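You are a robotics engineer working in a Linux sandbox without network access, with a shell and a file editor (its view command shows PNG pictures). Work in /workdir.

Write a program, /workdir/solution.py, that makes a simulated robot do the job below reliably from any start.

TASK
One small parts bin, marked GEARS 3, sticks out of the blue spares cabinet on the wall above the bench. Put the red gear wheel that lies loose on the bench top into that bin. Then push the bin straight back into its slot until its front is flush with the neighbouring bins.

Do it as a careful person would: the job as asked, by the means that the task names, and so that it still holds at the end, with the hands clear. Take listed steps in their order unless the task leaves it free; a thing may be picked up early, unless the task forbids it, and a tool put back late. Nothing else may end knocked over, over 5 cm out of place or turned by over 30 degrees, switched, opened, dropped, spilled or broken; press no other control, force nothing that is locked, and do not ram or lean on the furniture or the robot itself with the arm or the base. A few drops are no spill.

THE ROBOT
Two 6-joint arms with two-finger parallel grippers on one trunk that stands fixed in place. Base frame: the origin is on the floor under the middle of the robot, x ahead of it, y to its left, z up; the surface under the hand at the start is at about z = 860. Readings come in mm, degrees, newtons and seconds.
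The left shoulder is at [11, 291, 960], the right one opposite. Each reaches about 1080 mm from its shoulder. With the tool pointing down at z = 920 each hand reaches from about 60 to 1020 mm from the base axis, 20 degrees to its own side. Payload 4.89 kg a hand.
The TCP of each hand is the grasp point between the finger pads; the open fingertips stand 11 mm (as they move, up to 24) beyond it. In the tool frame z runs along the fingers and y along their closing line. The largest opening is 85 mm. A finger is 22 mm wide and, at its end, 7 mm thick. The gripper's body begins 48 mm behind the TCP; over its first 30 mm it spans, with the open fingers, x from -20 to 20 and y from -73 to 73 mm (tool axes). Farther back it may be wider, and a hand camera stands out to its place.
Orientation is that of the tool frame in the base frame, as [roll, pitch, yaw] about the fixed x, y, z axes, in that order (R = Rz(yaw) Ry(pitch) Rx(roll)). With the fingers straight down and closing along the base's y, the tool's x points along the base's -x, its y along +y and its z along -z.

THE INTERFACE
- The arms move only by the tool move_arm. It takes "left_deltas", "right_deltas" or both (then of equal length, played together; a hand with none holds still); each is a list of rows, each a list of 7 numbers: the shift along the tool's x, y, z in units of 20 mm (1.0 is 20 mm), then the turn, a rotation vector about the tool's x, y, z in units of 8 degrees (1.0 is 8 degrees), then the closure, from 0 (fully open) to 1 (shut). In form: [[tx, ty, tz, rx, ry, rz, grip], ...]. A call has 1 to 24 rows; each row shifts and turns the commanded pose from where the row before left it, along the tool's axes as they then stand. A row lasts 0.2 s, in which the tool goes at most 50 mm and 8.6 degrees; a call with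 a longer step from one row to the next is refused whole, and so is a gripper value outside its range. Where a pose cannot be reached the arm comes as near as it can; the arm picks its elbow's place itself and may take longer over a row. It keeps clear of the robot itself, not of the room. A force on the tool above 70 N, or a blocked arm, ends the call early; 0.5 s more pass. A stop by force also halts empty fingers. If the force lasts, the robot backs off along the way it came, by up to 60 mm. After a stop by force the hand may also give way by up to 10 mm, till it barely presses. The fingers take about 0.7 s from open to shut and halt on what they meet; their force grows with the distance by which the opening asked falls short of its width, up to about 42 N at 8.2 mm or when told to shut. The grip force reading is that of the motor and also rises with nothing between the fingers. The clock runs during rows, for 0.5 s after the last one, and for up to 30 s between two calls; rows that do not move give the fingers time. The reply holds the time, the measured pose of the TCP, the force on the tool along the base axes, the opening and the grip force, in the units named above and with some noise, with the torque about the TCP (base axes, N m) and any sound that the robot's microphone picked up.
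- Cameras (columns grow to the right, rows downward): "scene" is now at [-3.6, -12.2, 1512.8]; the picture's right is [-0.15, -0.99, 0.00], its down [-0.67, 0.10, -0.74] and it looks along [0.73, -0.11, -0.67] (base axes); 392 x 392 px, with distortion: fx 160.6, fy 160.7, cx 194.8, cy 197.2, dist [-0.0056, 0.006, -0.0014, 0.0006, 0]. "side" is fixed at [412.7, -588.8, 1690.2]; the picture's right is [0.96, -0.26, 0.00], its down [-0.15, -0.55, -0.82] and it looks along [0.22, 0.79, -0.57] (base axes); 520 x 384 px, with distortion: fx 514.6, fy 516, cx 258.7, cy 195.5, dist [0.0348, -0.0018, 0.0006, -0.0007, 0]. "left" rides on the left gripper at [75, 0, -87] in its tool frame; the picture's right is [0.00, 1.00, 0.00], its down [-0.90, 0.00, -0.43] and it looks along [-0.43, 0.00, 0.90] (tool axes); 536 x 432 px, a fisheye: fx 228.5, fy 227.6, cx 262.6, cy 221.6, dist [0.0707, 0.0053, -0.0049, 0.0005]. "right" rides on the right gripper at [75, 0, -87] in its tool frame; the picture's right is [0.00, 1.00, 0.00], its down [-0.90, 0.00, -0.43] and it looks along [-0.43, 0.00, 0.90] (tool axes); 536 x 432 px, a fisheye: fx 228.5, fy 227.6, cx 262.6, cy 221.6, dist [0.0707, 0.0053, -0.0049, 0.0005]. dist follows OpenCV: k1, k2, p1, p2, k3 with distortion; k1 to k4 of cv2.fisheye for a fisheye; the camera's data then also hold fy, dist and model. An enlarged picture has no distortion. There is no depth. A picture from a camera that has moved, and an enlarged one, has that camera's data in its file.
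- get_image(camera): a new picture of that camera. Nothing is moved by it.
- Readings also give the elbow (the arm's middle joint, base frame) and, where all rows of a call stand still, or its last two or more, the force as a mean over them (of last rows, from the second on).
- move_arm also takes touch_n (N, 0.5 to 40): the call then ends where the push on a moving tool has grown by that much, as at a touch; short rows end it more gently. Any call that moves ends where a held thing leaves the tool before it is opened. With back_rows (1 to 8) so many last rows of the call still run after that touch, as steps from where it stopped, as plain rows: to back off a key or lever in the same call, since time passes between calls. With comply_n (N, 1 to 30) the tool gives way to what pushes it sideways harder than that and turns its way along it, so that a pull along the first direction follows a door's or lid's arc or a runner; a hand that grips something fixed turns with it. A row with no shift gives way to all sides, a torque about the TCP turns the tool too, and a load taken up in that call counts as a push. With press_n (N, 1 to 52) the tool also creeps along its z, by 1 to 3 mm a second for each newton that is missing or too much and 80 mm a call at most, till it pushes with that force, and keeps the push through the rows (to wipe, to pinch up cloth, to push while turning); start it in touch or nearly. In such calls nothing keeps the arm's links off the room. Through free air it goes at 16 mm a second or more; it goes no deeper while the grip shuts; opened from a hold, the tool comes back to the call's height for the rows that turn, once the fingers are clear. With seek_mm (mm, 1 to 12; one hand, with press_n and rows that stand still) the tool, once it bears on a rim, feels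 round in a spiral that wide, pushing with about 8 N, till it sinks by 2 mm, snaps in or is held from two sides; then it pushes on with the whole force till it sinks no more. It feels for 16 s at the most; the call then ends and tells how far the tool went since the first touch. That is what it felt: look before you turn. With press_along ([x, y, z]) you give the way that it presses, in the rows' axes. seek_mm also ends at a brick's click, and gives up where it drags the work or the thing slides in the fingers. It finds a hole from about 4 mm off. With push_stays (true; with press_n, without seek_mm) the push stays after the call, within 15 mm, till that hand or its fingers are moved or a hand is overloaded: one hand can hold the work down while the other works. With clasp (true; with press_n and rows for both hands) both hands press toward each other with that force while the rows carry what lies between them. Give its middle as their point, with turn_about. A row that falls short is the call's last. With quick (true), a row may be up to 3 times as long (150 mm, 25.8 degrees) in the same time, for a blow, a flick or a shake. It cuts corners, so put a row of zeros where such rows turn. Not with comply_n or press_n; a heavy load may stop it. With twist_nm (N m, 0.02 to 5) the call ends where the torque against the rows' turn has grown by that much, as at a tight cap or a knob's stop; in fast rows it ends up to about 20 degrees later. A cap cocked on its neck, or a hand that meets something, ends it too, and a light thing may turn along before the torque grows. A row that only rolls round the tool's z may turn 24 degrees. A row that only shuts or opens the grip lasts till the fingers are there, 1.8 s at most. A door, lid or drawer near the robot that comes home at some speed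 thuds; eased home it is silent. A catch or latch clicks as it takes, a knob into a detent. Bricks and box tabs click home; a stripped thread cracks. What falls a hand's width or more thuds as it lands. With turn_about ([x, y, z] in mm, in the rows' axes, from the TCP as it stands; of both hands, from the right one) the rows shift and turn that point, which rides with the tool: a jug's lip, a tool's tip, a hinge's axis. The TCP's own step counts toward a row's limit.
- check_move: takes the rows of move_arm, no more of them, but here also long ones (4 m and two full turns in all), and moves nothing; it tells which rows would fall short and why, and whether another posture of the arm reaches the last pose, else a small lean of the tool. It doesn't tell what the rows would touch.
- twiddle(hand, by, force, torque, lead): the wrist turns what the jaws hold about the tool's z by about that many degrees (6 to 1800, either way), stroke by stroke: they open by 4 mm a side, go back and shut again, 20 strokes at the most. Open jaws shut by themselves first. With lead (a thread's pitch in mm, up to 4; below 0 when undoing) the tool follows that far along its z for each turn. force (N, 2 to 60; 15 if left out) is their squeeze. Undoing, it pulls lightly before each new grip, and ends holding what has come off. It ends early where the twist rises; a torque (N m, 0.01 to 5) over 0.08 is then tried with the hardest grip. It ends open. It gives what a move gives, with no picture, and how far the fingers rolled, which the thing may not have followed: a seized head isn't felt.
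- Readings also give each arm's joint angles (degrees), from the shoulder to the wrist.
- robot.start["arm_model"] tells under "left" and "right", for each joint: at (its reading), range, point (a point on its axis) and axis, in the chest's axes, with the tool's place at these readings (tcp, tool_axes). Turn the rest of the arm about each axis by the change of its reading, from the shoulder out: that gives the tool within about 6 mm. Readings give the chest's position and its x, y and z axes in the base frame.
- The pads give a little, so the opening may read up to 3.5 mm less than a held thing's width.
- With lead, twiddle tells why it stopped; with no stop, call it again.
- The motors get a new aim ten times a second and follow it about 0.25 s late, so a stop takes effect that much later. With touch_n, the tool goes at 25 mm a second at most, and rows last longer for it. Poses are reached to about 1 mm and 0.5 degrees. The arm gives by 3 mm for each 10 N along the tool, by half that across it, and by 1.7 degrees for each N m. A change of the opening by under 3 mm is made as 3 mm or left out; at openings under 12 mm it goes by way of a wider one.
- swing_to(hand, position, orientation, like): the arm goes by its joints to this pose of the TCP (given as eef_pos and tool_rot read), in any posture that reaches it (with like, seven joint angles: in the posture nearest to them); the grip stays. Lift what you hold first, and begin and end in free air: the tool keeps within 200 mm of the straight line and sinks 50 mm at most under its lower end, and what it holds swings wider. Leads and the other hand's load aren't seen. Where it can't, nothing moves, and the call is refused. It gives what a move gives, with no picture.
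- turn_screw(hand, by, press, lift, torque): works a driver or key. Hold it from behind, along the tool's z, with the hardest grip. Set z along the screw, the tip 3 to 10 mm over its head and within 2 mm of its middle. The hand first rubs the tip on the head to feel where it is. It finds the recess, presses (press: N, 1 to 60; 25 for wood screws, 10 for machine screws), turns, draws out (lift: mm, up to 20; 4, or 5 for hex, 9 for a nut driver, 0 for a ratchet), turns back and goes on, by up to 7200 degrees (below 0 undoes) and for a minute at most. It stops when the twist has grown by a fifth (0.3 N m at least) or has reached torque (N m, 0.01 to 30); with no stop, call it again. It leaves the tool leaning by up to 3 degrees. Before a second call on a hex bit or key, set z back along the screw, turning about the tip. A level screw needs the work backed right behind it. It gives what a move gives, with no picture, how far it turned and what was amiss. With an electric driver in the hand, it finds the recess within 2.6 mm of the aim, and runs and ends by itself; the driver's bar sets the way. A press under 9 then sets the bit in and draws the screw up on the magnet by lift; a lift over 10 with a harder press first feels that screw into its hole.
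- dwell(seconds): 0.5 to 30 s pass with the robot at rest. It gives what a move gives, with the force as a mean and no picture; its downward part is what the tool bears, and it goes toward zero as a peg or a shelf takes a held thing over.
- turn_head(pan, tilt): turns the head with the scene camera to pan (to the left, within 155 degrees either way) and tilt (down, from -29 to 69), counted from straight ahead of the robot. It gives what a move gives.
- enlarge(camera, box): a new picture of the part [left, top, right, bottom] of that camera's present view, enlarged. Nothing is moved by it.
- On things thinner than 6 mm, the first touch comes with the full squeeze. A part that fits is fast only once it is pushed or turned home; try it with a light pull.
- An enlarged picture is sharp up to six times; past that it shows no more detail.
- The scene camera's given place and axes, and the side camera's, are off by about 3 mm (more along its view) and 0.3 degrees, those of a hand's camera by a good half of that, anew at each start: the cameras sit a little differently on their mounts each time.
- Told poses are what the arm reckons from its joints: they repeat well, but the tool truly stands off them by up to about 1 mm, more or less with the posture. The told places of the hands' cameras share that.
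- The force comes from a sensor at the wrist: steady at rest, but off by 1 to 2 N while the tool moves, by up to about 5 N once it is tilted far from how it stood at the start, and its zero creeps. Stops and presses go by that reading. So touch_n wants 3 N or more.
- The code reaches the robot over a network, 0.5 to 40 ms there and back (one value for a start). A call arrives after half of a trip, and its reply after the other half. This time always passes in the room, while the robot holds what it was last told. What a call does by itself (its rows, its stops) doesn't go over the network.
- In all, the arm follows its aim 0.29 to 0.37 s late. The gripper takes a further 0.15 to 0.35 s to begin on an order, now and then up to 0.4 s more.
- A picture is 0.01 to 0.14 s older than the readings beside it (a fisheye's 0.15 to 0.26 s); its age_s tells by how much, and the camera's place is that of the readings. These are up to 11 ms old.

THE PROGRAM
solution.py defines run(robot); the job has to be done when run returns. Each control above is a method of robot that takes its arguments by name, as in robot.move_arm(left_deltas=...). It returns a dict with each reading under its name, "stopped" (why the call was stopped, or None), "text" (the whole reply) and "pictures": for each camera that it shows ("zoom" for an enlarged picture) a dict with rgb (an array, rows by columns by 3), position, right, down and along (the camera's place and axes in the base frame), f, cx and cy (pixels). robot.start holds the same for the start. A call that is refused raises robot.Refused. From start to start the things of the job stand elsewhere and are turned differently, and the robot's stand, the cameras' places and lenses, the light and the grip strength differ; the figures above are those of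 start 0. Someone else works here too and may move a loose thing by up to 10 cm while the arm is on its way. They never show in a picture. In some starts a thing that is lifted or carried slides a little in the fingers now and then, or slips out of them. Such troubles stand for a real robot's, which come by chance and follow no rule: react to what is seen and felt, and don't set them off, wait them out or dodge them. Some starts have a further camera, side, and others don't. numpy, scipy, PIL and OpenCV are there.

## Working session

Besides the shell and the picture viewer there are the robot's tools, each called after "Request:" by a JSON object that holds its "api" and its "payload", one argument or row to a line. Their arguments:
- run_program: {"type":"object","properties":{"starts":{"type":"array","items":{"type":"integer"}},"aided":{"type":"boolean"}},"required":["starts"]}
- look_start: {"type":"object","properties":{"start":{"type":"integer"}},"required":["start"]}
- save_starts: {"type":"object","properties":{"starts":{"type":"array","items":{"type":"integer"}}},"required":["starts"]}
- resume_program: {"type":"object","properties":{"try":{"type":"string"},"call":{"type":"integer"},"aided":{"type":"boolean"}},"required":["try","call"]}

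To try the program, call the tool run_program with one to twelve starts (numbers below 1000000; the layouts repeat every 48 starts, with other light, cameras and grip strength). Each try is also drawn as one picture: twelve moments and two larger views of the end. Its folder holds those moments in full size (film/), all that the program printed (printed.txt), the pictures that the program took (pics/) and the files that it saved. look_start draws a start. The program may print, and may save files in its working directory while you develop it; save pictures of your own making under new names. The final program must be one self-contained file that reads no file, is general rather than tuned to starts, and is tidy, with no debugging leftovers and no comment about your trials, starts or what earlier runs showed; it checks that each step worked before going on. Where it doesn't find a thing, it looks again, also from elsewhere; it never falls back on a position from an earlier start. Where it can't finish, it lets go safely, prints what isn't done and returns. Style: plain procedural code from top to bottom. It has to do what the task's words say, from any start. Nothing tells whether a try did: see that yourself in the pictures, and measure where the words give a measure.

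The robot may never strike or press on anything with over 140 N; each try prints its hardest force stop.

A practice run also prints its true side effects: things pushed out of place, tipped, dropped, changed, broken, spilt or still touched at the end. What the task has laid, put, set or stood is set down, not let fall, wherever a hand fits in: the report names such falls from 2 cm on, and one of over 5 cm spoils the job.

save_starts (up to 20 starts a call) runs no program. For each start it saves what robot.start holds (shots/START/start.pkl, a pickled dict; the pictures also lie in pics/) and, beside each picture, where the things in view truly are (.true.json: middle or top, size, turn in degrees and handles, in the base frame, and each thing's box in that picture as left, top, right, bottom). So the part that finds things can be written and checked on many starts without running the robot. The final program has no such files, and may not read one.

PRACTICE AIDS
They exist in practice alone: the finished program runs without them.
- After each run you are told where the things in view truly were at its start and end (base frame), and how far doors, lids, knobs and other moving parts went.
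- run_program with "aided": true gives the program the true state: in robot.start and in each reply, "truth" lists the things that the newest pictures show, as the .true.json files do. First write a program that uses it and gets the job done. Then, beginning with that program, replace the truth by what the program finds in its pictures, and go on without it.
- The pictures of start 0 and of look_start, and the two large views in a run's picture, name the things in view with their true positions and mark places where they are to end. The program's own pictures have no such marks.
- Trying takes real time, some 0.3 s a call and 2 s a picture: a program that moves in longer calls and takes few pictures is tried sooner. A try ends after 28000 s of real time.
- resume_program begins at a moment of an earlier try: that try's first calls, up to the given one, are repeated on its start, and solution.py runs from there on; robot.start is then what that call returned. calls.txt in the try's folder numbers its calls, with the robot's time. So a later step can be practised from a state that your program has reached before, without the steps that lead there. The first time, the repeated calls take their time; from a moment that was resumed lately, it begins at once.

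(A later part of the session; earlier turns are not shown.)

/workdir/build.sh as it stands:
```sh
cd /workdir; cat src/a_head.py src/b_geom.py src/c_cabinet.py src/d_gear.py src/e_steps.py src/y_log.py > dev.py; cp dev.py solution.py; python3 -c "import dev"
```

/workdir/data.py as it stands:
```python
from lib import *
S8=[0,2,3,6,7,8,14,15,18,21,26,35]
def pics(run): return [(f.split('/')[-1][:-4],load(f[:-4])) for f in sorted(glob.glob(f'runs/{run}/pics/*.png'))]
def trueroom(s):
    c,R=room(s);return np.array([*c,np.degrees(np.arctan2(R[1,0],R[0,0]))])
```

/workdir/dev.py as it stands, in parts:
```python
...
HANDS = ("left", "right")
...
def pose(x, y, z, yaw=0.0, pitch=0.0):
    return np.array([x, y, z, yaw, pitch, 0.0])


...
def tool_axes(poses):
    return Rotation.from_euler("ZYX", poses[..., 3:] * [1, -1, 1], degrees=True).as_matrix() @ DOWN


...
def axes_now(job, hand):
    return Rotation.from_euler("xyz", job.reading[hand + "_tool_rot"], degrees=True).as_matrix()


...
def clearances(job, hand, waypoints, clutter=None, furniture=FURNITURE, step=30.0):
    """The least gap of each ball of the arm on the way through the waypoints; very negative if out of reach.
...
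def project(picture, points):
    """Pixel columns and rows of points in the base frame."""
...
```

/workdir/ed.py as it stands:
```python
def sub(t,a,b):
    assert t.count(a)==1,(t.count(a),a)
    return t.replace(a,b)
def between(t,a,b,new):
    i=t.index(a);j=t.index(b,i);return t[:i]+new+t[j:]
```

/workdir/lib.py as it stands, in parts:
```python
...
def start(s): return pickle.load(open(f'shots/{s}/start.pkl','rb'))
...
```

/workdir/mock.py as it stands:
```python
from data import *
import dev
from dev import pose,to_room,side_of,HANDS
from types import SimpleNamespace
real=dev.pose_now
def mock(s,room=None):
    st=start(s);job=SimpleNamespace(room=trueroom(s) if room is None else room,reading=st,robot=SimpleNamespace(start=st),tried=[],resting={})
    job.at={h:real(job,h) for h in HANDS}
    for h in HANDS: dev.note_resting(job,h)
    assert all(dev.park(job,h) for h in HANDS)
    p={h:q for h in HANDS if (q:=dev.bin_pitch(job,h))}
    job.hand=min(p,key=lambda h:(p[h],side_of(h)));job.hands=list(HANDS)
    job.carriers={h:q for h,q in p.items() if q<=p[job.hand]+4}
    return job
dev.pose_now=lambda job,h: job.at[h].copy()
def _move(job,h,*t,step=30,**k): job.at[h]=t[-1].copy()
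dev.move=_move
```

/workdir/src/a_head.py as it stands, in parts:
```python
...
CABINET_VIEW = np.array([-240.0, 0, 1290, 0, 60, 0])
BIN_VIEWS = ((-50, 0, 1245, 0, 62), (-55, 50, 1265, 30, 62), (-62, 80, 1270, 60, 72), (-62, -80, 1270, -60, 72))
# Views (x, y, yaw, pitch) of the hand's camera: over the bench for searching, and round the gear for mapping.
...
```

View /workdir/my/binview2.png

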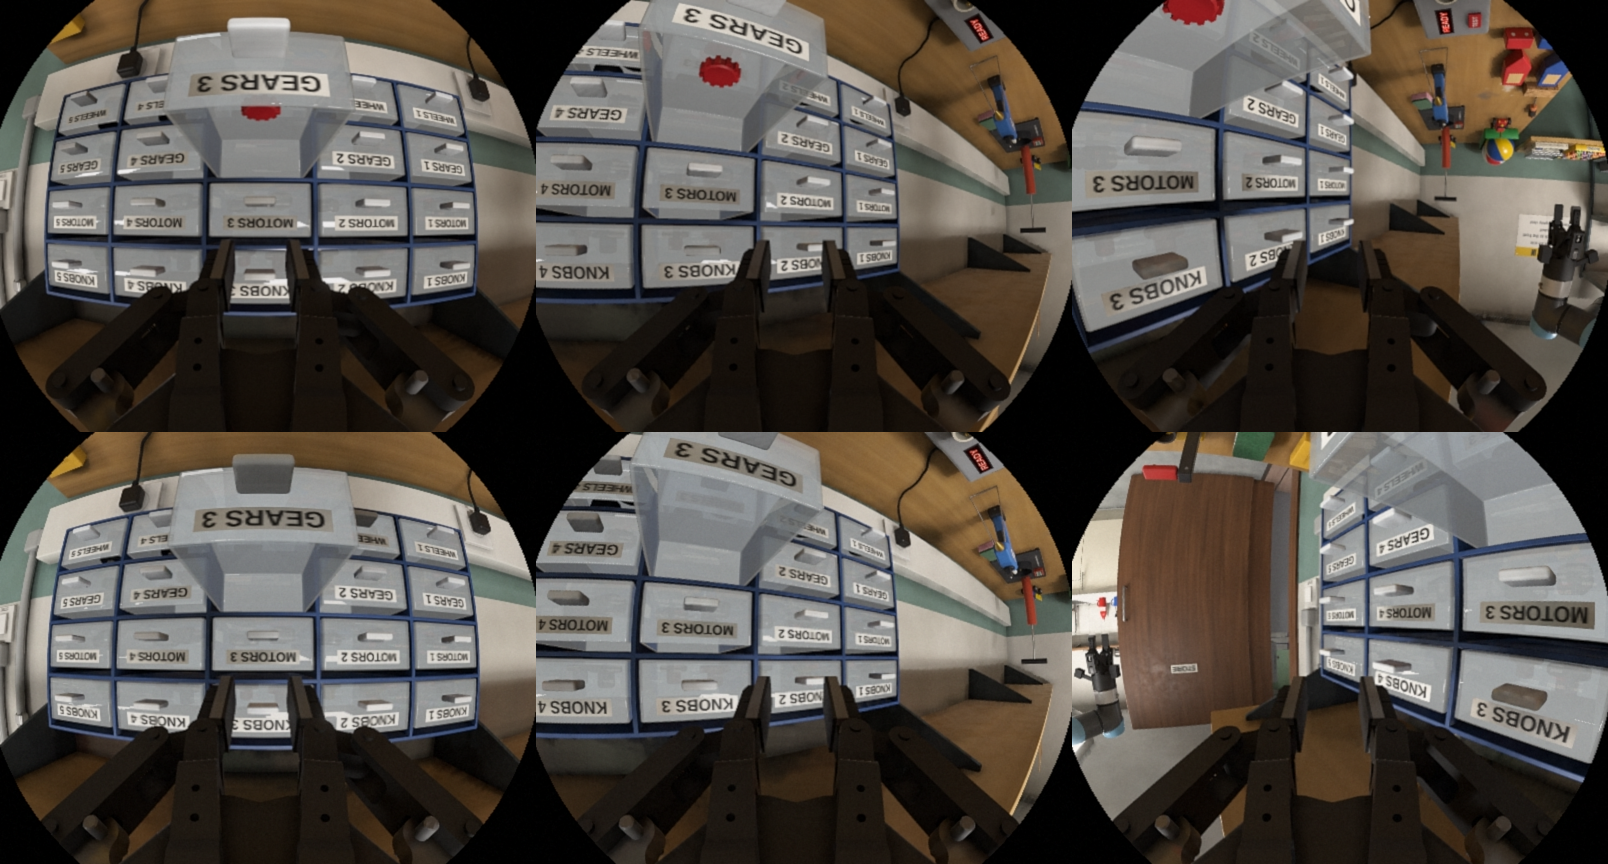

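```bash
cd /workdir && cat > t_binview2.py <<'EOF'
from mock import *
from itertools import product
jobs={s:mock(s) for s in range(36) if s!=30}
st=start(0);pic=st['pictures']['left'];j0=jobs[0]
A=dev.axes_now(j0,'left')
loc={k:A.T@np.array(pic[k]) for k in('right','down','along')}
x,y=np.mgrid[-95:1:3,-38:39:3];P=np.stack([x,y,1149+0*x],-1)
def seen(v):
    R=dev.tool_axes(v);cam=v[:3]+R@dev.CAMERA_FROM_TIPS
    p={**pic,'position':cam,**{k:R@a for k,a in loc.items()}}
    px=dev.project(p,P)
    Q=P+(cam-P)*32/(cam[2]-1149)
    return (px[...,1]>8)&(np.hypot(px[...,0]-262,px[...,1]-221)<255)&(Q[...,0]>-98)&(abs(Q[...,1])<41)
base=seen(pose(-50,0,1245,0,62));print('base',base.mean())
out=[]
for c in product((-45,-55,-65,-75,-85),(0,20,40,60,80),(1235,1250,1265,1280),(0,15,30,45,60),(45,50,56,62,68)):
    v=pose(*c);s=seen(v)
    if s.mean()<0.55: continue
    if max(dev.clearances(j0,h,[v,v]).min() for h in HANDS)<12: continue
    out.append(((s|base).mean(),c))
out.sort(reverse=True)
for m,c in out[:25]:
    res=[]
    for sg in (1,-1):
        v=pose(*c)*[1,sg,1,sg,1,1]
        for h in HANDS:
            r=[dev.clearances(j,h,[v,v]).min() for s,j in jobs.items() if h in j.carriers]
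            res.append('%s%+d %d/%d %.0f'%(h[0],sg,sum(a>10 for a in r),len(r),max(r)))
    print('%.2f'%m,c,res)
EOF
python3 t_binview2.py
```

```text
base 0.4375
0.71 (-65, 60, 1265, 45, 62) ['l+1 30/33 13', 'r+1 30/30 13', 'l-1 32/33 13', 'r-1 6/30 13']
0.71 (-65, 40, 1265, 45, 62) ['l+1 30/33 13', 'r+1 30/30 13', 'l-1 31/33 13', 'r-1 4/30 13']
0.69 (-65, 60, 1250, 60, 68) ['l+1 27/33 15', 'r+1 30/30 15', 'l-1 31/33 15', 'r-1 0/30 -999']
0.69 (-75, 60, 1265, 45, 62) ['l+1 33/33 13', 'r+1 30/30 13', 'l-1 32/33 13', 'r-1 6/30 13']
0.68 (-75, 40, 1265, 60, 68) ['l+1 21/33 17', 'r+1 30/30 17', 'l-1 31/33 17', 'r-1 0/30 -999']
0.68 (-75, 40, 1265, 45, 62) ['l+1 30/33 13', 'r+1 30/30 13', 'l-1 32/33 13', 'r-1 4/30 13']
0.67 (-85, 60, 1250, 60, 62) ['l+1 30/33 15', 'r+1 30/30 15', 'l-1 31/33 15', 'r-1 0/30 -999']
0.66 (-65, 20, 1265, 45, 62) ['l+1 30/33 13', 'r+1 30/30 13', 'l-1 31/33 13', 'r-1 3/30 13']
0.66 (-85, 60, 1265, 60, 68) ['l+1 30/33 23', 'r+1 30/30 23', 'l-1 31/33 23', 'r-1 0/30 -999']
0.66 (-45, 80, 1265, 15, 62) ['l+1 33/33 13', 'r+1 30/30 13', 'l-1 33/33 13', 'r-1 30/30 13']
0.66 (-45, 80, 1250, 15, 56) ['l+1 33/33 13', 'r+1 25/30 13', 'l-1 33/33 13', 'r-1 30/30 13']
0.66 (-45, 80, 1235, 15, 50) ['l+1 33/33 12', 'r+1 23/30 12', 'l-1 33/33 12', 'r-1 30/30 12']
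0.66 (-45, 60, 1265, 15, 62) ['l+1 33/33 13', 'r+1 30/30 13', 'l-1 33/33 13', 'r-1 30/30 13']
0.66 (-45, 60, 1250, 15, 56) ['l+1 33/33 13', 'r+1 30/30 13', 'l-1 33/33 13', 'r-1 30/30 13']
0.66 (-45, 60, 1235, 15, 50) ['l+1 33/33 12', 'r+1 25/30 12', 'l-1 33/33 12', 'r-1 30/30 12']
0.66 (-45, 40, 1265, 15, 62) ['l+1 33/33 13', 'r+1 30/30 13', 'l-1 33/33 13', 'r-1 30/30 13']
0.66 (-45, 40, 1250, 15, 56) ['l+1 33/33 13', 'r+1 30/30 13', 'l-1 33/33 13', 'r-1 30/30 13']
0.66 (-45, 40, 1235, 15, 50) ['l+1 33/33 12', 'r+1 30/30 12', 'l-1 33/33 12', 'r-1 25/30 12']
0.66 (-45, 20, 1265, 15, 62) ['l+1 33/33 13', 'r+1 30/30 13', 'l-1 33/33 13', 'r-1 28/30 13']
0.66 (-45, 20, 1250, 15, 56) ['l+1 33/33 13', 'r+1 30/30 13', 'l-1 33/33 13', 'r-1 25/30 13']
0.66 (-45, 20, 1235, 15, 50) ['l+1 33/33 12', 'r+1 30/30 12', 'l-1 33/33 12', 'r-1 23/30 12']
0.66 (-45, 0, 1265, 15, 62) ['l+1 33/33 13', 'r+1 30/30 13', 'l-1 33/33 13', 'r-1 25/30 13']
0.66 (-45, 0, 1250, 15, 56) ['l+1 33/33 13', 'r+1 30/30 13', 'l-1 33/33 13', 'r-1 23/30 13']
0.66 (-45, 0, 1235, 15, 50) ['l+1 33/33 12', 'r+1 30/30 12', 'l-1 33/33 12', 'r-1 20/30 12']
0.66 (-55, 80, 1250, 30, 56) ['l+1 33/33 16', 'r+1 30/30 16', 'l-1 33/33 16', 'r-1 25/30 16']
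```

```bash
cd /workdir && python3 - <<'EOF'
from ed import *
t=open('src/a_head.py').read()
t=sub(t,'''(-55, 50, 1265, 30, 62), (-62, 80, 1270, 60, 72), (-62, -80, 1270, -60, 72))''','''(-55, 50, 1265, 30, 62), (-55, -50, 1265, -30, 62))''')
open('src/a_head.py','w').write(t)
EOF
sh build.sh && (echo; echo; sed -n '/^plain_deliver/,$p' runs/020_start49/solution.py) >> solution.py && python3 -c "import solution" && grep -n BIN_VIEWS solution.py
```

```text
71:BIN_VIEWS = ((-50, 0, 1245, 0, 62), (-55, 50, 1265, 30, 62), (-55, -50, 1265, -30, 62))
880:    for place in BIN_VIEWS:
```

Request:
{"api": "run_program", "payload": {
  "starts": [49,112]
}}

```text
start 49: the program ran to its end; ended at 256 s after 157 calls; force stops 0; side effects: none; picture: runs/022_start49/film.png
truly, at the start (base frame, mm): gear wheel middle [360.0, -73.0, 864.0], turned -66.0 degrees; gears three drawer inside top [788.0, 120.0, 1139.0], turned -90.0 degrees; gears three drawer middle [806.0, 120.0, 1151.0], slid to 100.0 (shut 0.0, open 110.0); toy carousel top middle [499.0, 230.0, 995.0], turned to -0.0 degrees (shut 0.0, open 360.0)
truly, at the end (base frame, mm): 
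truly, parts that move: gears three drawer slides from 0 (shut) to 110 (open) mm: 100 at the start, 17.6 to 100 on the way, 17.6 at the end; toy carousel top turns from 0 (shut) to 360 (open) degrees: -0 at the start, -0 to -0 on the way, -0 at the end; cordless glue gun power switch turns from 0 (shut) to 90 (open) degrees: 0 at the start, 0 to 0 on the way, 0 at the end; lamp tester test key slides from 0 (shut) to 3 (open) mm: -0 at the start, -0 to -0 on the way, -0 at the end; knobs three drawer slides from 0 (shut) to 110 (open) mm: 0 at the start, 0 to 0 on the way, 0 at the end; knobs four drawer slides from 0 (shut) to 110 (open) mm: 0 at the start, 0 to 0 on the way, 0 at the end; motors three drawer slides from 0 (shut) to 110 (open) mm: -0 at the start, -0 to -0 on the way, -0 at the end; battery charger left contact clip turns from 0 (shut) to 100 (open) degrees: 100 at the start, 100 to 100 on the way, 100 at the end
search (-420, -130, 0, 0) [-475.1 -193.4 864.0] 1.01
grasp right 7 [-475.0 -193.8 864.0] right 45 -30 from mid-bench 0 31.8 14
STOOD UP
agreed 17 [-456.9 -174.0 873.8]
grasp right 7 [-456.4 -175.1 871.8] right 0 0 from mid-bench 0 57.6 8
red in bin (-50, 0, 1245, 0, 62) 0
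red in bin (-55, 50, 1265, 30, 62) 326
Done: the gear wheel is in the bin, and the bin is flush.

start 112: the program ran to its end; ended at 253 s after 155 calls; force stops 0; side effects: none; picture: runs/022_start112/film.png
truly, at the start (base frame, mm): gear wheel middle [345.0, -88.0, 864.0], turned 147.0 degrees; gears three drawer inside top [788.0, 120.0, 1139.0], turned -90.0 degrees; gears three drawer middle [806.0, 120.0, 1151.0], slid to 100.0 (shut 0.0, open 110.0); toy carousel top middle [509.0, 230.0, 995.0], turned to -0.0 degrees (shut 0.0, open 360.0)
truly, at the end (base frame, mm): gear wheel middle [883.0, 119.0, 1145.0], turned 59.0 degrees; gears three drawer inside top [888.0, 120.0, 1139.0], turned -90.0 degrees; gears three drawer middle [906.0, 120.0, 1151.0], slid to -0.0 (shut 0.0, open 110.0); light bulb middle [450.0, 514.0, 917.0], turned -90.0 degrees; light bulb middle [450.0, 450.0, 917.0], turned -90.0 degrees; toy boat cabin middle [475.0, 605.0, 877.0], turned 0.0 degrees; light bulb middle [450.0, 386.0, 917.0], turned -90.0 degrees; toy boat cabin middle [550.0, 605.0, 877.0], turned 0.0 degrees; wooden toy boat middle [420.0, 745.0, 877.0], turned -90.0 degrees; bulb stand middle [450.0, 450.0, 875.0], turned -90.0 degrees; cordless glue gun power switch middle [750.0, 718.0, 1046.0], turned to 0.0 degrees (shut 0.0, open 90.0); wooden toy boat middle [530.0, 745.0, 877.0], turned -90.0 degrees; lamp tester test key middle [655.0, 495.0, 909.0], slid to -0.0 (shut 0.0, open 3.0)
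truly, parts that move: gears three drawer slides from 0 (shut) to 110 (open) mm: 100 at the start, -0 to 100 on the way, -0 at the end; toy carousel top turns from 0 (shut) to 360 (open) degrees: -0 at the start, -0 to -0 on the way, -0 at the end; cordless glue gun power switch turns from 0 (shut) to 90 (open) degrees: 0 at the start, 0 to 0 on the way, 0 at the end; lamp tester test key slides from 0 (shut) to 3 (open) mm: -0 at the start, -0 to -0 on the way, -0 at the end; knobs four drawer slides from 0 (shut) to 110 (open) mm: 0 at the start, 0 to 0 on the way, 0 at the end; knobs three drawer slides from 0 (shut) to 110 (open) mm: 0 at the start, 0 to 0 on the way, 0 at the end; motors four drawer slides from 0 (shut) to 110 (open) mm: -0 at the start, -0 to -0 on the way, -0 at the end; battery charger left contact clip turns from 0 (shut) to 100 (open) degrees: 100 at the start, 100 to 100 on the way, 100 at the end
search (-420, -130, 0, 0) [-490.1 -208.6 864.0] 0.999
grasp right 7 [-492.3 -209.9 864.0] right 30 -30 from mid-bench 0 32.6 13.8
STOOD UP
agreed 20 [-452.4 -167.0 869.5]
grasp right 7 [-453.1 -168.2 869.2] right 0 0 from mid-bench 0 60.3 8
red in bin (-50, 0, 1245, 0, 62) 0
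red in bin (-55, 50, 1265, 30, 62) 496
Done: the gear wheel is in the bin, and the bin is flush.
```

```bash
cd /workdir && tail -22 runs/022_start49/log.txt; tail -24 runs/022_start49/calls.txt | cut -c1-260; ls runs/022_start49/pics | tail -12; ls runs/022_start49/film; echo; tail -12 runs/022_start112/log.txt
```

```text
  patch [-192.0 130.0 864.0] 0.494 0 0.604
   view [-175.2 -250.0 1120.0 0.0 35.0 0.0] [0.0 0.0]
  patch [-174.9 118.0 864.0] 1.36 0 0.74
agreed 17 [-456.9 -174.0 873.8]
   view [-313.9 -250.1 1120.0 80.0 0.0 0.0] [0.0 0.0]
   view [-461.9 -354.0 1120.0 0.0 0.0 0.0] [0.0 0.0]
   view [-571.9 -174.0 1120.0 0.0 0.0 0.0] [0.0 0.0]
   view [-461.9 6.0 1120.0 0.0 0.0 0.0] [0.0 0.0]
   view [-313.9 -97.9 1120.0 -80.0 0.0 0.0] [0.0 0.0]
   view [-381.9 -174.0 1120.0 0.0 0.0 0.0] [0.0 0.0]
  crossed [-456.4 -175.1 871.8]
grasp right 7 [-456.4 -175.1 871.8] right 0 0 from mid-bench 0 57.6 8
  near [-454.3 -174.5 871.8] 1.02 0 0.941
  held 23.5 1507
  touched at [-31.4 0.5 1154.9 -0.1 39.7 0.0] [1.5, 0.1, 2.2]
  in bin [-31.5 0.6 1156.2 0.3 40.0 -0.1] None 23.5
red in bin (-50, 0, 1245, 0, 62) 0
red in bin (-55, 50, 1265, 30, 62) 326
  pushed [-16.5 -0.7 1150.7 0.1 60.1 -0.1] [-1.7, -1.0, 0.6] None
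  pushed [1.3 -0.5 1150.8 0.1 60.1 -0.1] [-0.7, -1.9, 1.1] stopped in row 16 (right hand): the force on the tool changed by as much as
fine [833.0 120.3 -0.4 -0.1] 0.175
protrusion 0 0.966
134 210.8 s move_arm
135 212.1 s move_arm
136 213.8 s move_arm
137 215.3 s move_arm
138 216.8 s move_arm
139 218.7 s move_arm
140 220.9 s move_arm
141 223.4 s move_arm
142 223.4 s get_image
143 225.5 s move_arm
144 225.6 s get_image
145 227.2 s move_arm
146 230.1 s move_arm
147 232.0 s move_arm
148 239.1 s move_arm
149 240.0 s move_arm
150 243.8 s move_arm
151 246.6 s move_arm
152 248.9 s move_arm
153 248.9 s get_image
154 248.9 s enlarge
155 249.1 s enlarge
156 255.0 s move_arm
157 256.3 s move_arm
149_right.json
149_right.png
167_right.json
167_right.png
170_right.json
170_right.png
180_right.json
180_right.png
181_zoom.json
181_zoom.png
182_zoom.json
182_zoom.png
00_0s.png
01_20s.png
02_37s.png
03_57s.png
04_81s.png
05_101s.png
06_124s.png
07_138s.png
08_170s.png
09_202s.png
10_226s.png
11_256s.png

  crossed [-453.1 -168.2 869.2]
grasp right 7 [-453.1 -168.2 869.2] right 0 0 from mid-bench 0 60.3 8
  near [-452.0 -167.8 869.2] 0.992 0 0.937
  held 23.8 1416
  touched at [-31.9 0.3 1152.9 -0.1 40.1 -0.2] [-3.7, -1.4, 1.2]
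  in bin [-31.7 0.4 1153.9 0.0 40.1 -0.2] None 23.8
red in bin (-50, 0, 1245, 0, 62) 0
red in bin (-55, 50, 1265, 30, 62) 496
  pushed [-16.6 0.1 1149.7 0.1 59.8 -0.1] [-7.0, -1.8, -1.3] None
  pushed [-4.8 0.2 1150.3 0.1 60.2 -0.1] [-6.4, -1.8, -1.1] stopped in row 13 (right hand): the force on the tool changed by as much as
fine [839.0 119.4 1.4 -0.1] 0.19
protrusion 0 0.98
```

View /workdir/runs/022_start49/film.png

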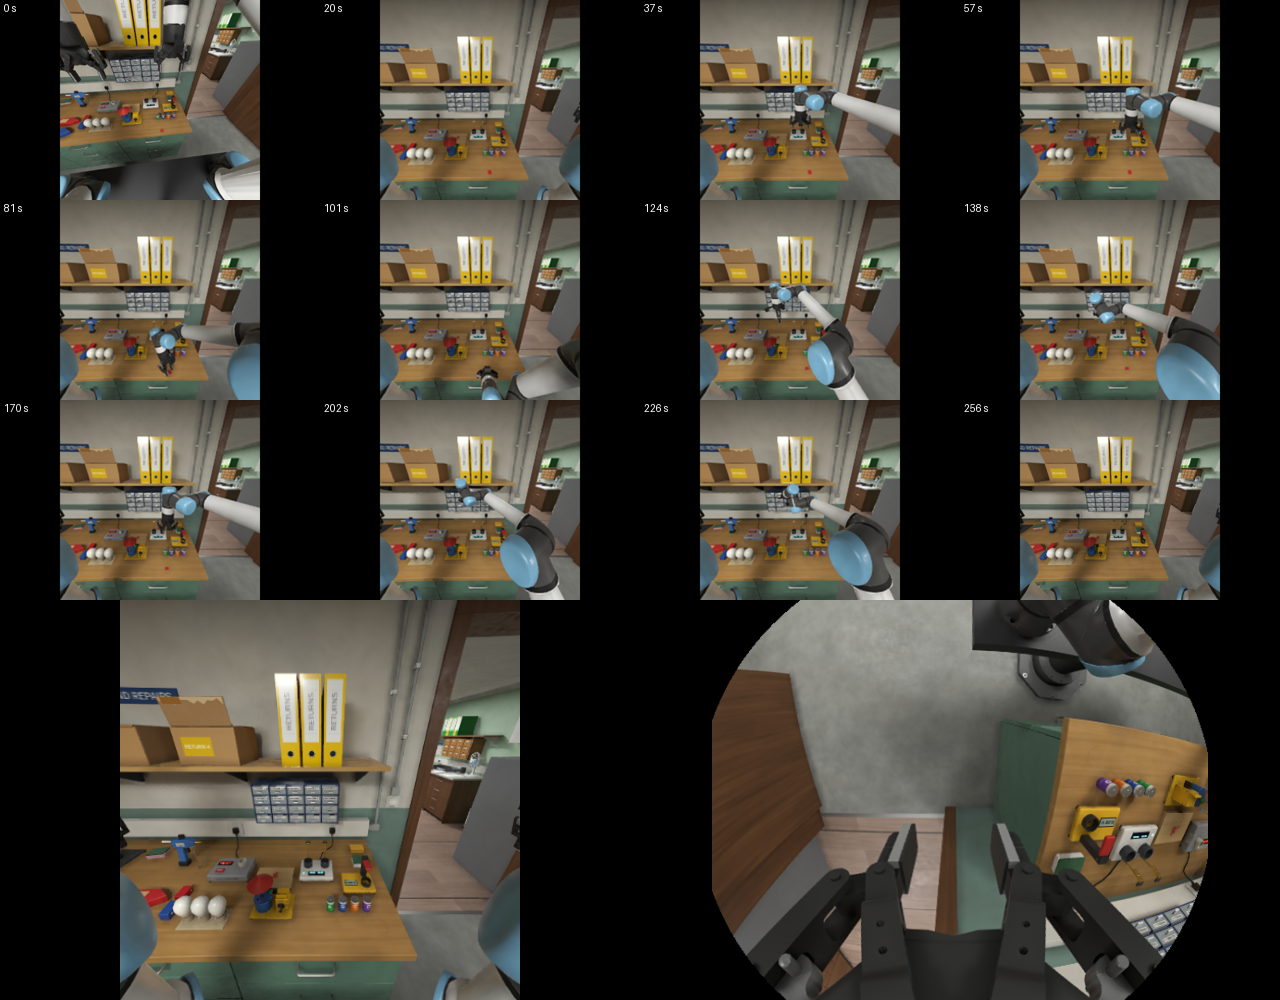

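```bash
cd /workdir && ls runs/022_start112/pics | tail -4; python3 - <<'EOF'
import cv2,numpy as np,glob
rows=[]
for s in (49,112):
    f=sorted(glob.glob(f'runs/022_start{s}/pics/*zoom.png'))[-2:]
    print(f)
    rows.append(np.hstack([cv2.resize(cv2.imread(x),(640,640))[::-1,::-1] for x in f]))
cv2.imwrite('my/flush49.png',np.vstack(rows))
EOF
grep -n "fine\|protr" runs/022_start49/log.txt; grep -h "pushed" runs/021_start*/log.txt; cat runs/022_start49/printed.txt | tail -5
```

```text
180_zoom.json
180_zoom.png
181_zoom.json
181_zoom.png
['runs/022_start49/pics/181_zoom.png', 'runs/022_start49/pics/182_zoom.png']
['runs/022_start112/pics/180_zoom.png', 'runs/022_start112/pics/181_zoom.png']
6:fine [833.4 120.3 -0.6 -0.1] 0.161
7:protrusion 99 0.937
90:fine [833.0 120.3 -0.4 -0.1] 0.175
91:protrusion 0 0.966
  pushed [-15.5 -1.4 1151.3 -0.1 60.1 0.1] [-7.1, -1.8, -0.8] None
  pushed [-4.6 -0.4 1150.9 -0.1 59.9 -0.0] [-6.7, -2.3, -0.6] stopped in row 12 (right hand): the force on the tool changed by as much as
  pushed [-15.9 -0.4 1149.5 -0.1 59.9 0.2] [-1.8, 1.0, 1.0] None
  pushed [1.2 -0.3 1150.1 -0.1 59.9 -0.0] [-0.2, -1.1, 1.2] stopped in row 15 (right hand): the force on the tool changed by as much as
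  pushed [-17.0 -0.3 1149.7 0.4 59.7 -0.3] [-9.8, 1.9, 0.4] None
  pushed [0.4 2.1 1150.4 -0.1 60.1 0.3] [-10.2, 3.0, 2.7] stopped in row 16 (right hand): the force on the tool changed by as much as
  pushed [-15.5 0.7 1150.4 -0.3 59.9 0.2] [-5.2, -2.3, -1.2] None
  pushed [-2.3 0.7 1150.0 -0.3 59.9 0.1] [-4.9, -2.6, -1.2] stopped in row 13 (right hand): the force on the tool changed by as much as
  pushed [-14.7 -0.2 1149.7 0.1 59.9 0.1] [-5.1, 1.1, -0.4] None
  pushed [-2.7 0.6 1150.1 0.1 60.1 -0.3] [-7.3, 2.4, 0.8] stopped in row 13 (right hand): the force on the tool changed by as much as
  pushed [-16.5 0.1 1149.9 0.1 59.9 -0.1] [-6.8, -0.5, 2.0] None
  pushed [-5.6 0.4 1150.6 -0.0 59.8 0.0] [-8.1, 1.2, 3.8] stopped in row 13 (right hand): the force on the tool changed by as much as
agreed 17 [-456.9 -174.0 873.8]
grasp right 7 [-456.4 -175.1 871.8] right 0 0 from mid-bench 0 57.6 8
red in bin (-50, 0, 1245, 0, 62) 0
red in bin (-55, 50, 1265, 30, 62) 326
Done: the gear wheel is in the bin, and the bin is flush.
```

View /workdir/my/flush49.png

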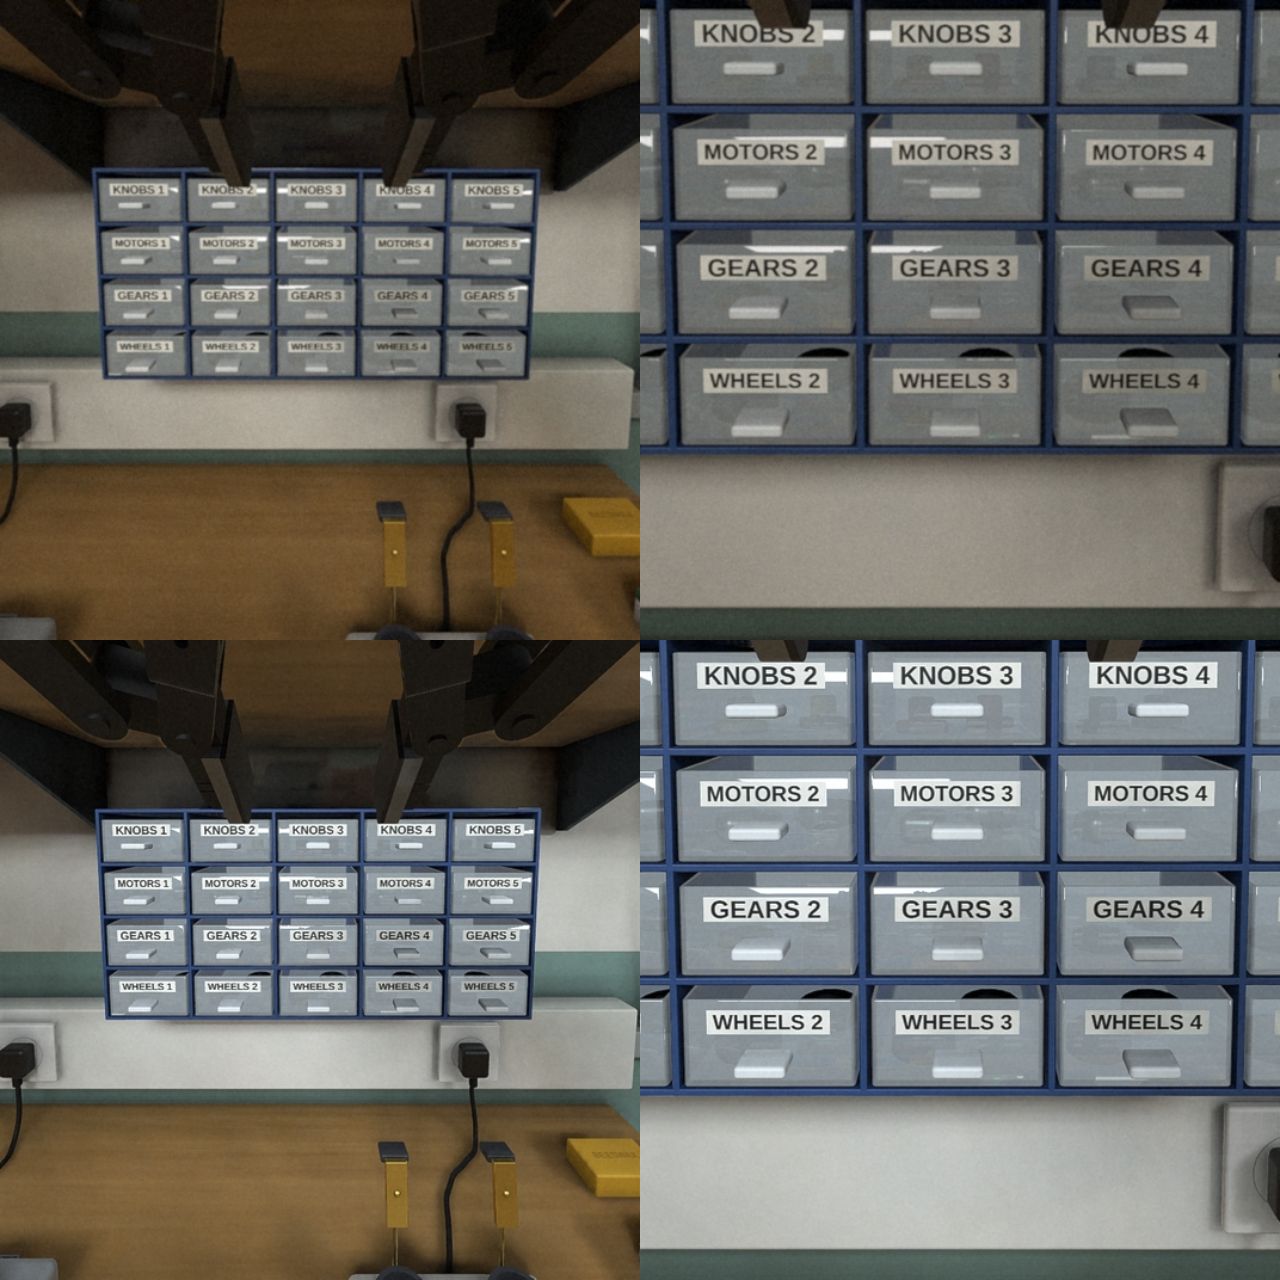

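```bash
cd /workdir && cat > solution.py <<'EOF'
def run(robot):
    def show(tag, r):
        print(tag, [(t.get("name"), {k: v for k, v in t.items() if k not in ("name", "box", "size", "handles")}) for t in (r.get("truth") or []) if "gear" in str(t.get("name"))] if isinstance(r.get("truth"), list) else str(r.get("truth"))[:600])
    for pan, tilt in ((8, 22), (8, 40), (-20, 10)):
        robot.turn_head(pan=pan, tilt=tilt)
        show("scene", robot.get_image(camera="scene"))
    for c in ("left", "right"):
        show(c, robot.get_image(camera=c))
EOF
```

```text
(no output)
```

Request:
{"api": "resume_program", "payload": {
  "try": "022_start49",
  "call": 153,
  "aided": true
}}

```text
start 49: the program ran to its end; ended at 253 s after 8 calls; force stops 0; side effects: none; picture: runs/023_start49/film.png
truly, at the start (base frame, mm): gear wheel middle [360.0, -73.0, 864.0], turned -66.0 degrees; gears three drawer inside top [788.0, 120.0, 1139.0], turned -90.0 degrees; gears three drawer middle [806.0, 120.0, 1151.0], slid to 100.0 (shut 0.0, open 110.0); toy carousel top middle [499.0, 230.0, 995.0], turned to -0.0 degrees (shut 0.0, open 360.0)
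truly, at the end (base frame, mm): 
truly, parts that move: gears three drawer slides from 0 (shut) to 110 (open) mm: 100 at the start, 17.6 to 100 on the way, 17.6 at the end; toy carousel top turns from 0 (shut) to 360 (open) degrees: -0 at the start, -0 to -0 on the way, -0 at the end; cordless glue gun power switch turns from 0 (shut) to 90 (open) degrees: 0 at the start, 0 to 0 on the way, 0 at the end; lamp tester test key slides from 0 (shut) to 3 (open) mm: -0 at the start, -0 to -0 on the way, -0 at the end; knobs three drawer slides from 0 (shut) to 110 (open) mm: 0 at the start, 0 to 0 on the way, 0 at the end; knobs four drawer slides from 0 (shut) to 110 (open) mm: 0 at the start, 0 to 0 on the way, 0 at the end; motors three drawer slides from 0 (shut) to 110 (open) mm: -0 at the start, -0 to -0 on the way, -0 at the end; battery charger left contact clip turns from 0 (shut) to 100 (open) degrees: 100 at the start, 100 to 100 on the way, 100 at the end
scene []
scene []
scene []
left []
right []
```

```bash
cd /workdir && cat > solution.py <<'EOF'
import numpy as np
from scipy.spatial.transform import Rotation
def run(robot):
    def show(tag, r):
        T = r.get("truth")
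        print(tag, r.get("clock"), r.get("right_eef_pos"), r.get("right_force"), "things:", None if T is None else len(T), [str(t)[:260] for t in (T or []) if "gear" in str(t)[:40]])
    show("start", robot.start)
    show("image", robot.get_image(camera="right"))
    R = Rotation.from_euler("xyz", robot.start["right_tool_rot"], degrees=True).as_matrix()
    def go(dx, n, **k):
        return robot.move_arm(right_deltas=[[*(R.T @ [dx / n / 20, 0, 0]), 0, 0, 0, 1 - 46 / 85]] * n + [[0] * 6 + [1 - 46 / 85]] * 2, **k)
    show("push 8", go(8, 6))
    show("push 6", go(6, 6))
    show("push on", go(8, 6, touch_n=10))
    show("back", go(-150, 8))
    show("image", robot.get_image(camera="right"))
EOF
```

```text
(no output)
```

Request:
{"api": "resume_program", "payload": {
  "try": "022_start49",
  "call": 149,
  "aided": true
}}

```text
start 49: the program ran to its end; ended at 249 s after 6 calls; force stops 0; side effects: none; picture: runs/024_start49/film.png
truly, at the start (base frame, mm): gear wheel middle [360.0, -73.0, 864.0], turned -66.0 degrees; gears three drawer inside top [788.0, 120.0, 1139.0], turned -90.0 degrees; gears three drawer middle [806.0, 120.0, 1151.0], slid to 100.0 (shut 0.0, open 110.0); toy carousel top middle [499.0, 230.0, 995.0], turned to -0.0 degrees (shut 0.0, open 360.0)
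truly, at the end (base frame, mm): gear wheel middle [878.0, 120.0, 1145.0], turned -43.0 degrees; gears three drawer inside top [888.0, 120.0, 1139.0], turned -90.0 degrees; gears three drawer middle [906.0, 120.0, 1151.0], slid to -0.0 (shut 0.0, open 110.0); battery charger left contact clip middle [744.0, 55.0, 990.0], turned to 100.0 degrees (shut 0.0, open 100.0); toy motor middle [868.0, 230.0, 1204.0], turned -56.0 degrees; spare wheel middle [868.0, 230.0, 1091.0], turned -11.0 degrees; motors three drawer middle [906.0, 120.0, 1207.0], slid to -0.0 (shut 0.0, open 110.0); battery charger right contact clip middle [744.0, -35.0, 990.0], turned to 100.0 degrees (shut 0.0, open 100.0); wheels three drawer middle [906.0, 120.0, 1095.0], slid to 0.0 (shut 0.0, open 110.0); gears two drawer middle [906.0, 212.0, 1151.0], slid to 0.0 (shut 0.0, open 110.0); gears four drawer middle [906.0, 28.0, 1151.0], slid to -0.0 (shut 0.0, open 110.0); toy carousel top middle [499.0, 230.0, 995.0], turned to -0.0 degrees (shut 0.0, open 360.0); knobs three drawer middle [906.0, 120.0, 1263.0], slid to 0.0 (shut 0.0, open 110.0); motors two drawer middle [906.0, 212.0, 1207.0], slid to -0.0 (shut 0.0, open 110.0); motors four drawer middle [906.0, 28.0, 1207.0], slid to -0.0 (shut 0.0, open 110.0); wheels two drawer middle [906.0, 212.0, 1095.0], slid to 0.0 (shut 0.0, open 110.0)
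truly, parts that move: gears three drawer slides from 0 (shut) to 110 (open) mm: 100 at the start, -0 to 100 on the way, -0 at the end; toy carousel top turns from 0 (shut) to 360 (open) degrees: -0 at the start, -0 to -0 on the way, -0 at the end; cordless glue gun power switch turns from 0 (shut) to 90 (open) degrees: 0 at the start, 0 to 0 on the way, 0 at the end; lamp tester test key slides from 0 (shut) to 3 (open) mm: -0 at the start, -0 to -0 on the way, -0 at the end; knobs three drawer slides from 0 (shut) to 110 (open) mm: 0 at the start, 0 to 0 on the way, 0 at the end; knobs four drawer slides from 0 (shut) to 110 (open) mm: 0 at the start, 0 to 0 on the way, 0 at the end; motors three drawer slides from 0 (shut) to 110 (open) mm: -0 at the start, -0 to -0 on the way, -0 at the end; battery charger left contact clip turns from 0 (shut) to 100 (open) degrees: 100 at the start, 100 to 100 on the way, 100 at the end
145.0], 'size': [24.0, 24.0, 8.0], 'yaw': -43.0, 'tilt': 180, 'foot_top_z': [1141.0, 1149.0]}", "{'name': 'gears three drawer inside', 'top': [888.0, 120.0, 1139.0], 'size': [76.0, 90.0], 'yaw': -90.0}", "{'name': 'gears three drawer', 'centre': [906.0, 120.0, 1151.0], 'handles': [[826.0, 120.0, 1154.0]], 'moves': 'slides', 'axis': [-1.0, 0.0, 0.0], 'now': -0.0, 'shut_open': [0.0, 110.0]}", "{'name': 'gears two drawer', 'centre': [906.0, 212.0, 1151.0], 'handles': [[826.0, 212.0, 1154.0]], 'moves': 'slides', 'axis': [-1.0, 0.0, 0.0], 'now': 0.0, 'shut_open': [0.0, 110.0]}", "{'name': 'gears four drawer', 'centre': [906.0, 28.0, 1151.0], 'handles': [[826.0, 28.0, 1154.0]], 'moves': 'slides', 'axis': [-1.0, 0.0, 0.0], 'now': -0.0, 'shut_open': [0.0, 110.0]}"]
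back 249.1 [664.4, 119.9, 1162.8] [2.2, -0.9, 0.9] things: 16 ["{'name': 'gear wheel', 'centre': [878.0, 120.0, 1145.0], 'size': [24.0, 24.0, 8.0], 'yaw': -43.0, 'tilt': 180, 'foot_top_z': [1141.0, 1149.0]}", "{'name': 'gears three drawer inside', 'top': [888.0, 120.0, 1139.0], 'size': [76.0, 90.0], 'yaw': -90.0}", "{'name': 'gears three drawer', 'centre': [906.0, 120.0, 1151.0], 'handles': [[826.0, 120.0, 1154.0]], 'moves': 'slides', 'axis': [-1.0, 0.0, 0.0], 'now': -0.0, 'shut_open': [0.0, 110.0]}", "{'name': 'gears two drawer', 'centre': [906.0, 212.0, 1151.0], 'handles': [[826.0, 212.0, 1154.0]], 'moves': 'slides', 'axis': [-1.0, 0.0, 0.0], 'now': 0.0, 'shut_open': [0.0, 110.0]}", "{'name': 'gears four drawer', 'centre': [906.0, 28.0, 1151.0], 'handles': [[826.0, 28.0, 1154.0]], 'moves': 'slides', 'axis': [-1.0, 0.0, 0.0], 'now': -0.0, 'shut_open': [0.0, 110.0]}"]
image None None None things: 16 ["{'name': 'gear wheel', 'centre': [878.0, 120.0, 1145.0], 'size': [24.0, 24.0, 8.0], 'yaw': -43.0, 'tilt': 180, 'foot_top_z': [1141.0, 1149.0]}", "{'name': 'gears three drawer inside', 'top': [888.0, 120.0, 1139.0], 'size': [76.0, 90.0], 'yaw': -90.0}", "{'name': 'gears three drawer', 'centre': [906.0, 120.0, 1151.0], 'handles': [[826.0, 120.0, 1154.0]], 'moves': 'slides', 'axis': [-1.0, 0.0, 0.0], 'now': -0.0, 'shut_open': [0.0, 110.0]}", "{'name': 'gears two drawer', 'centre': [906.0, 212.0, 1151.0], 'handles': [[826.0, 212.0, 1154.0]], 'moves': 'slides', 'axis': [-1.0, 0.0, 0.0], 'now': 0.0, 'shut_open': [0.0, 110.0]}", "{'name': 'gears four drawer', 'centre': [906.0, 28.0, 1151.0], 'handles': [[826.0, 28.0, 1154.0]], 'moves': 'slides', 'axis': [-1.0, 0.0, 0.0], 'now': -0.0, 'shut_open': [0.0, 110.0]}"]
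```

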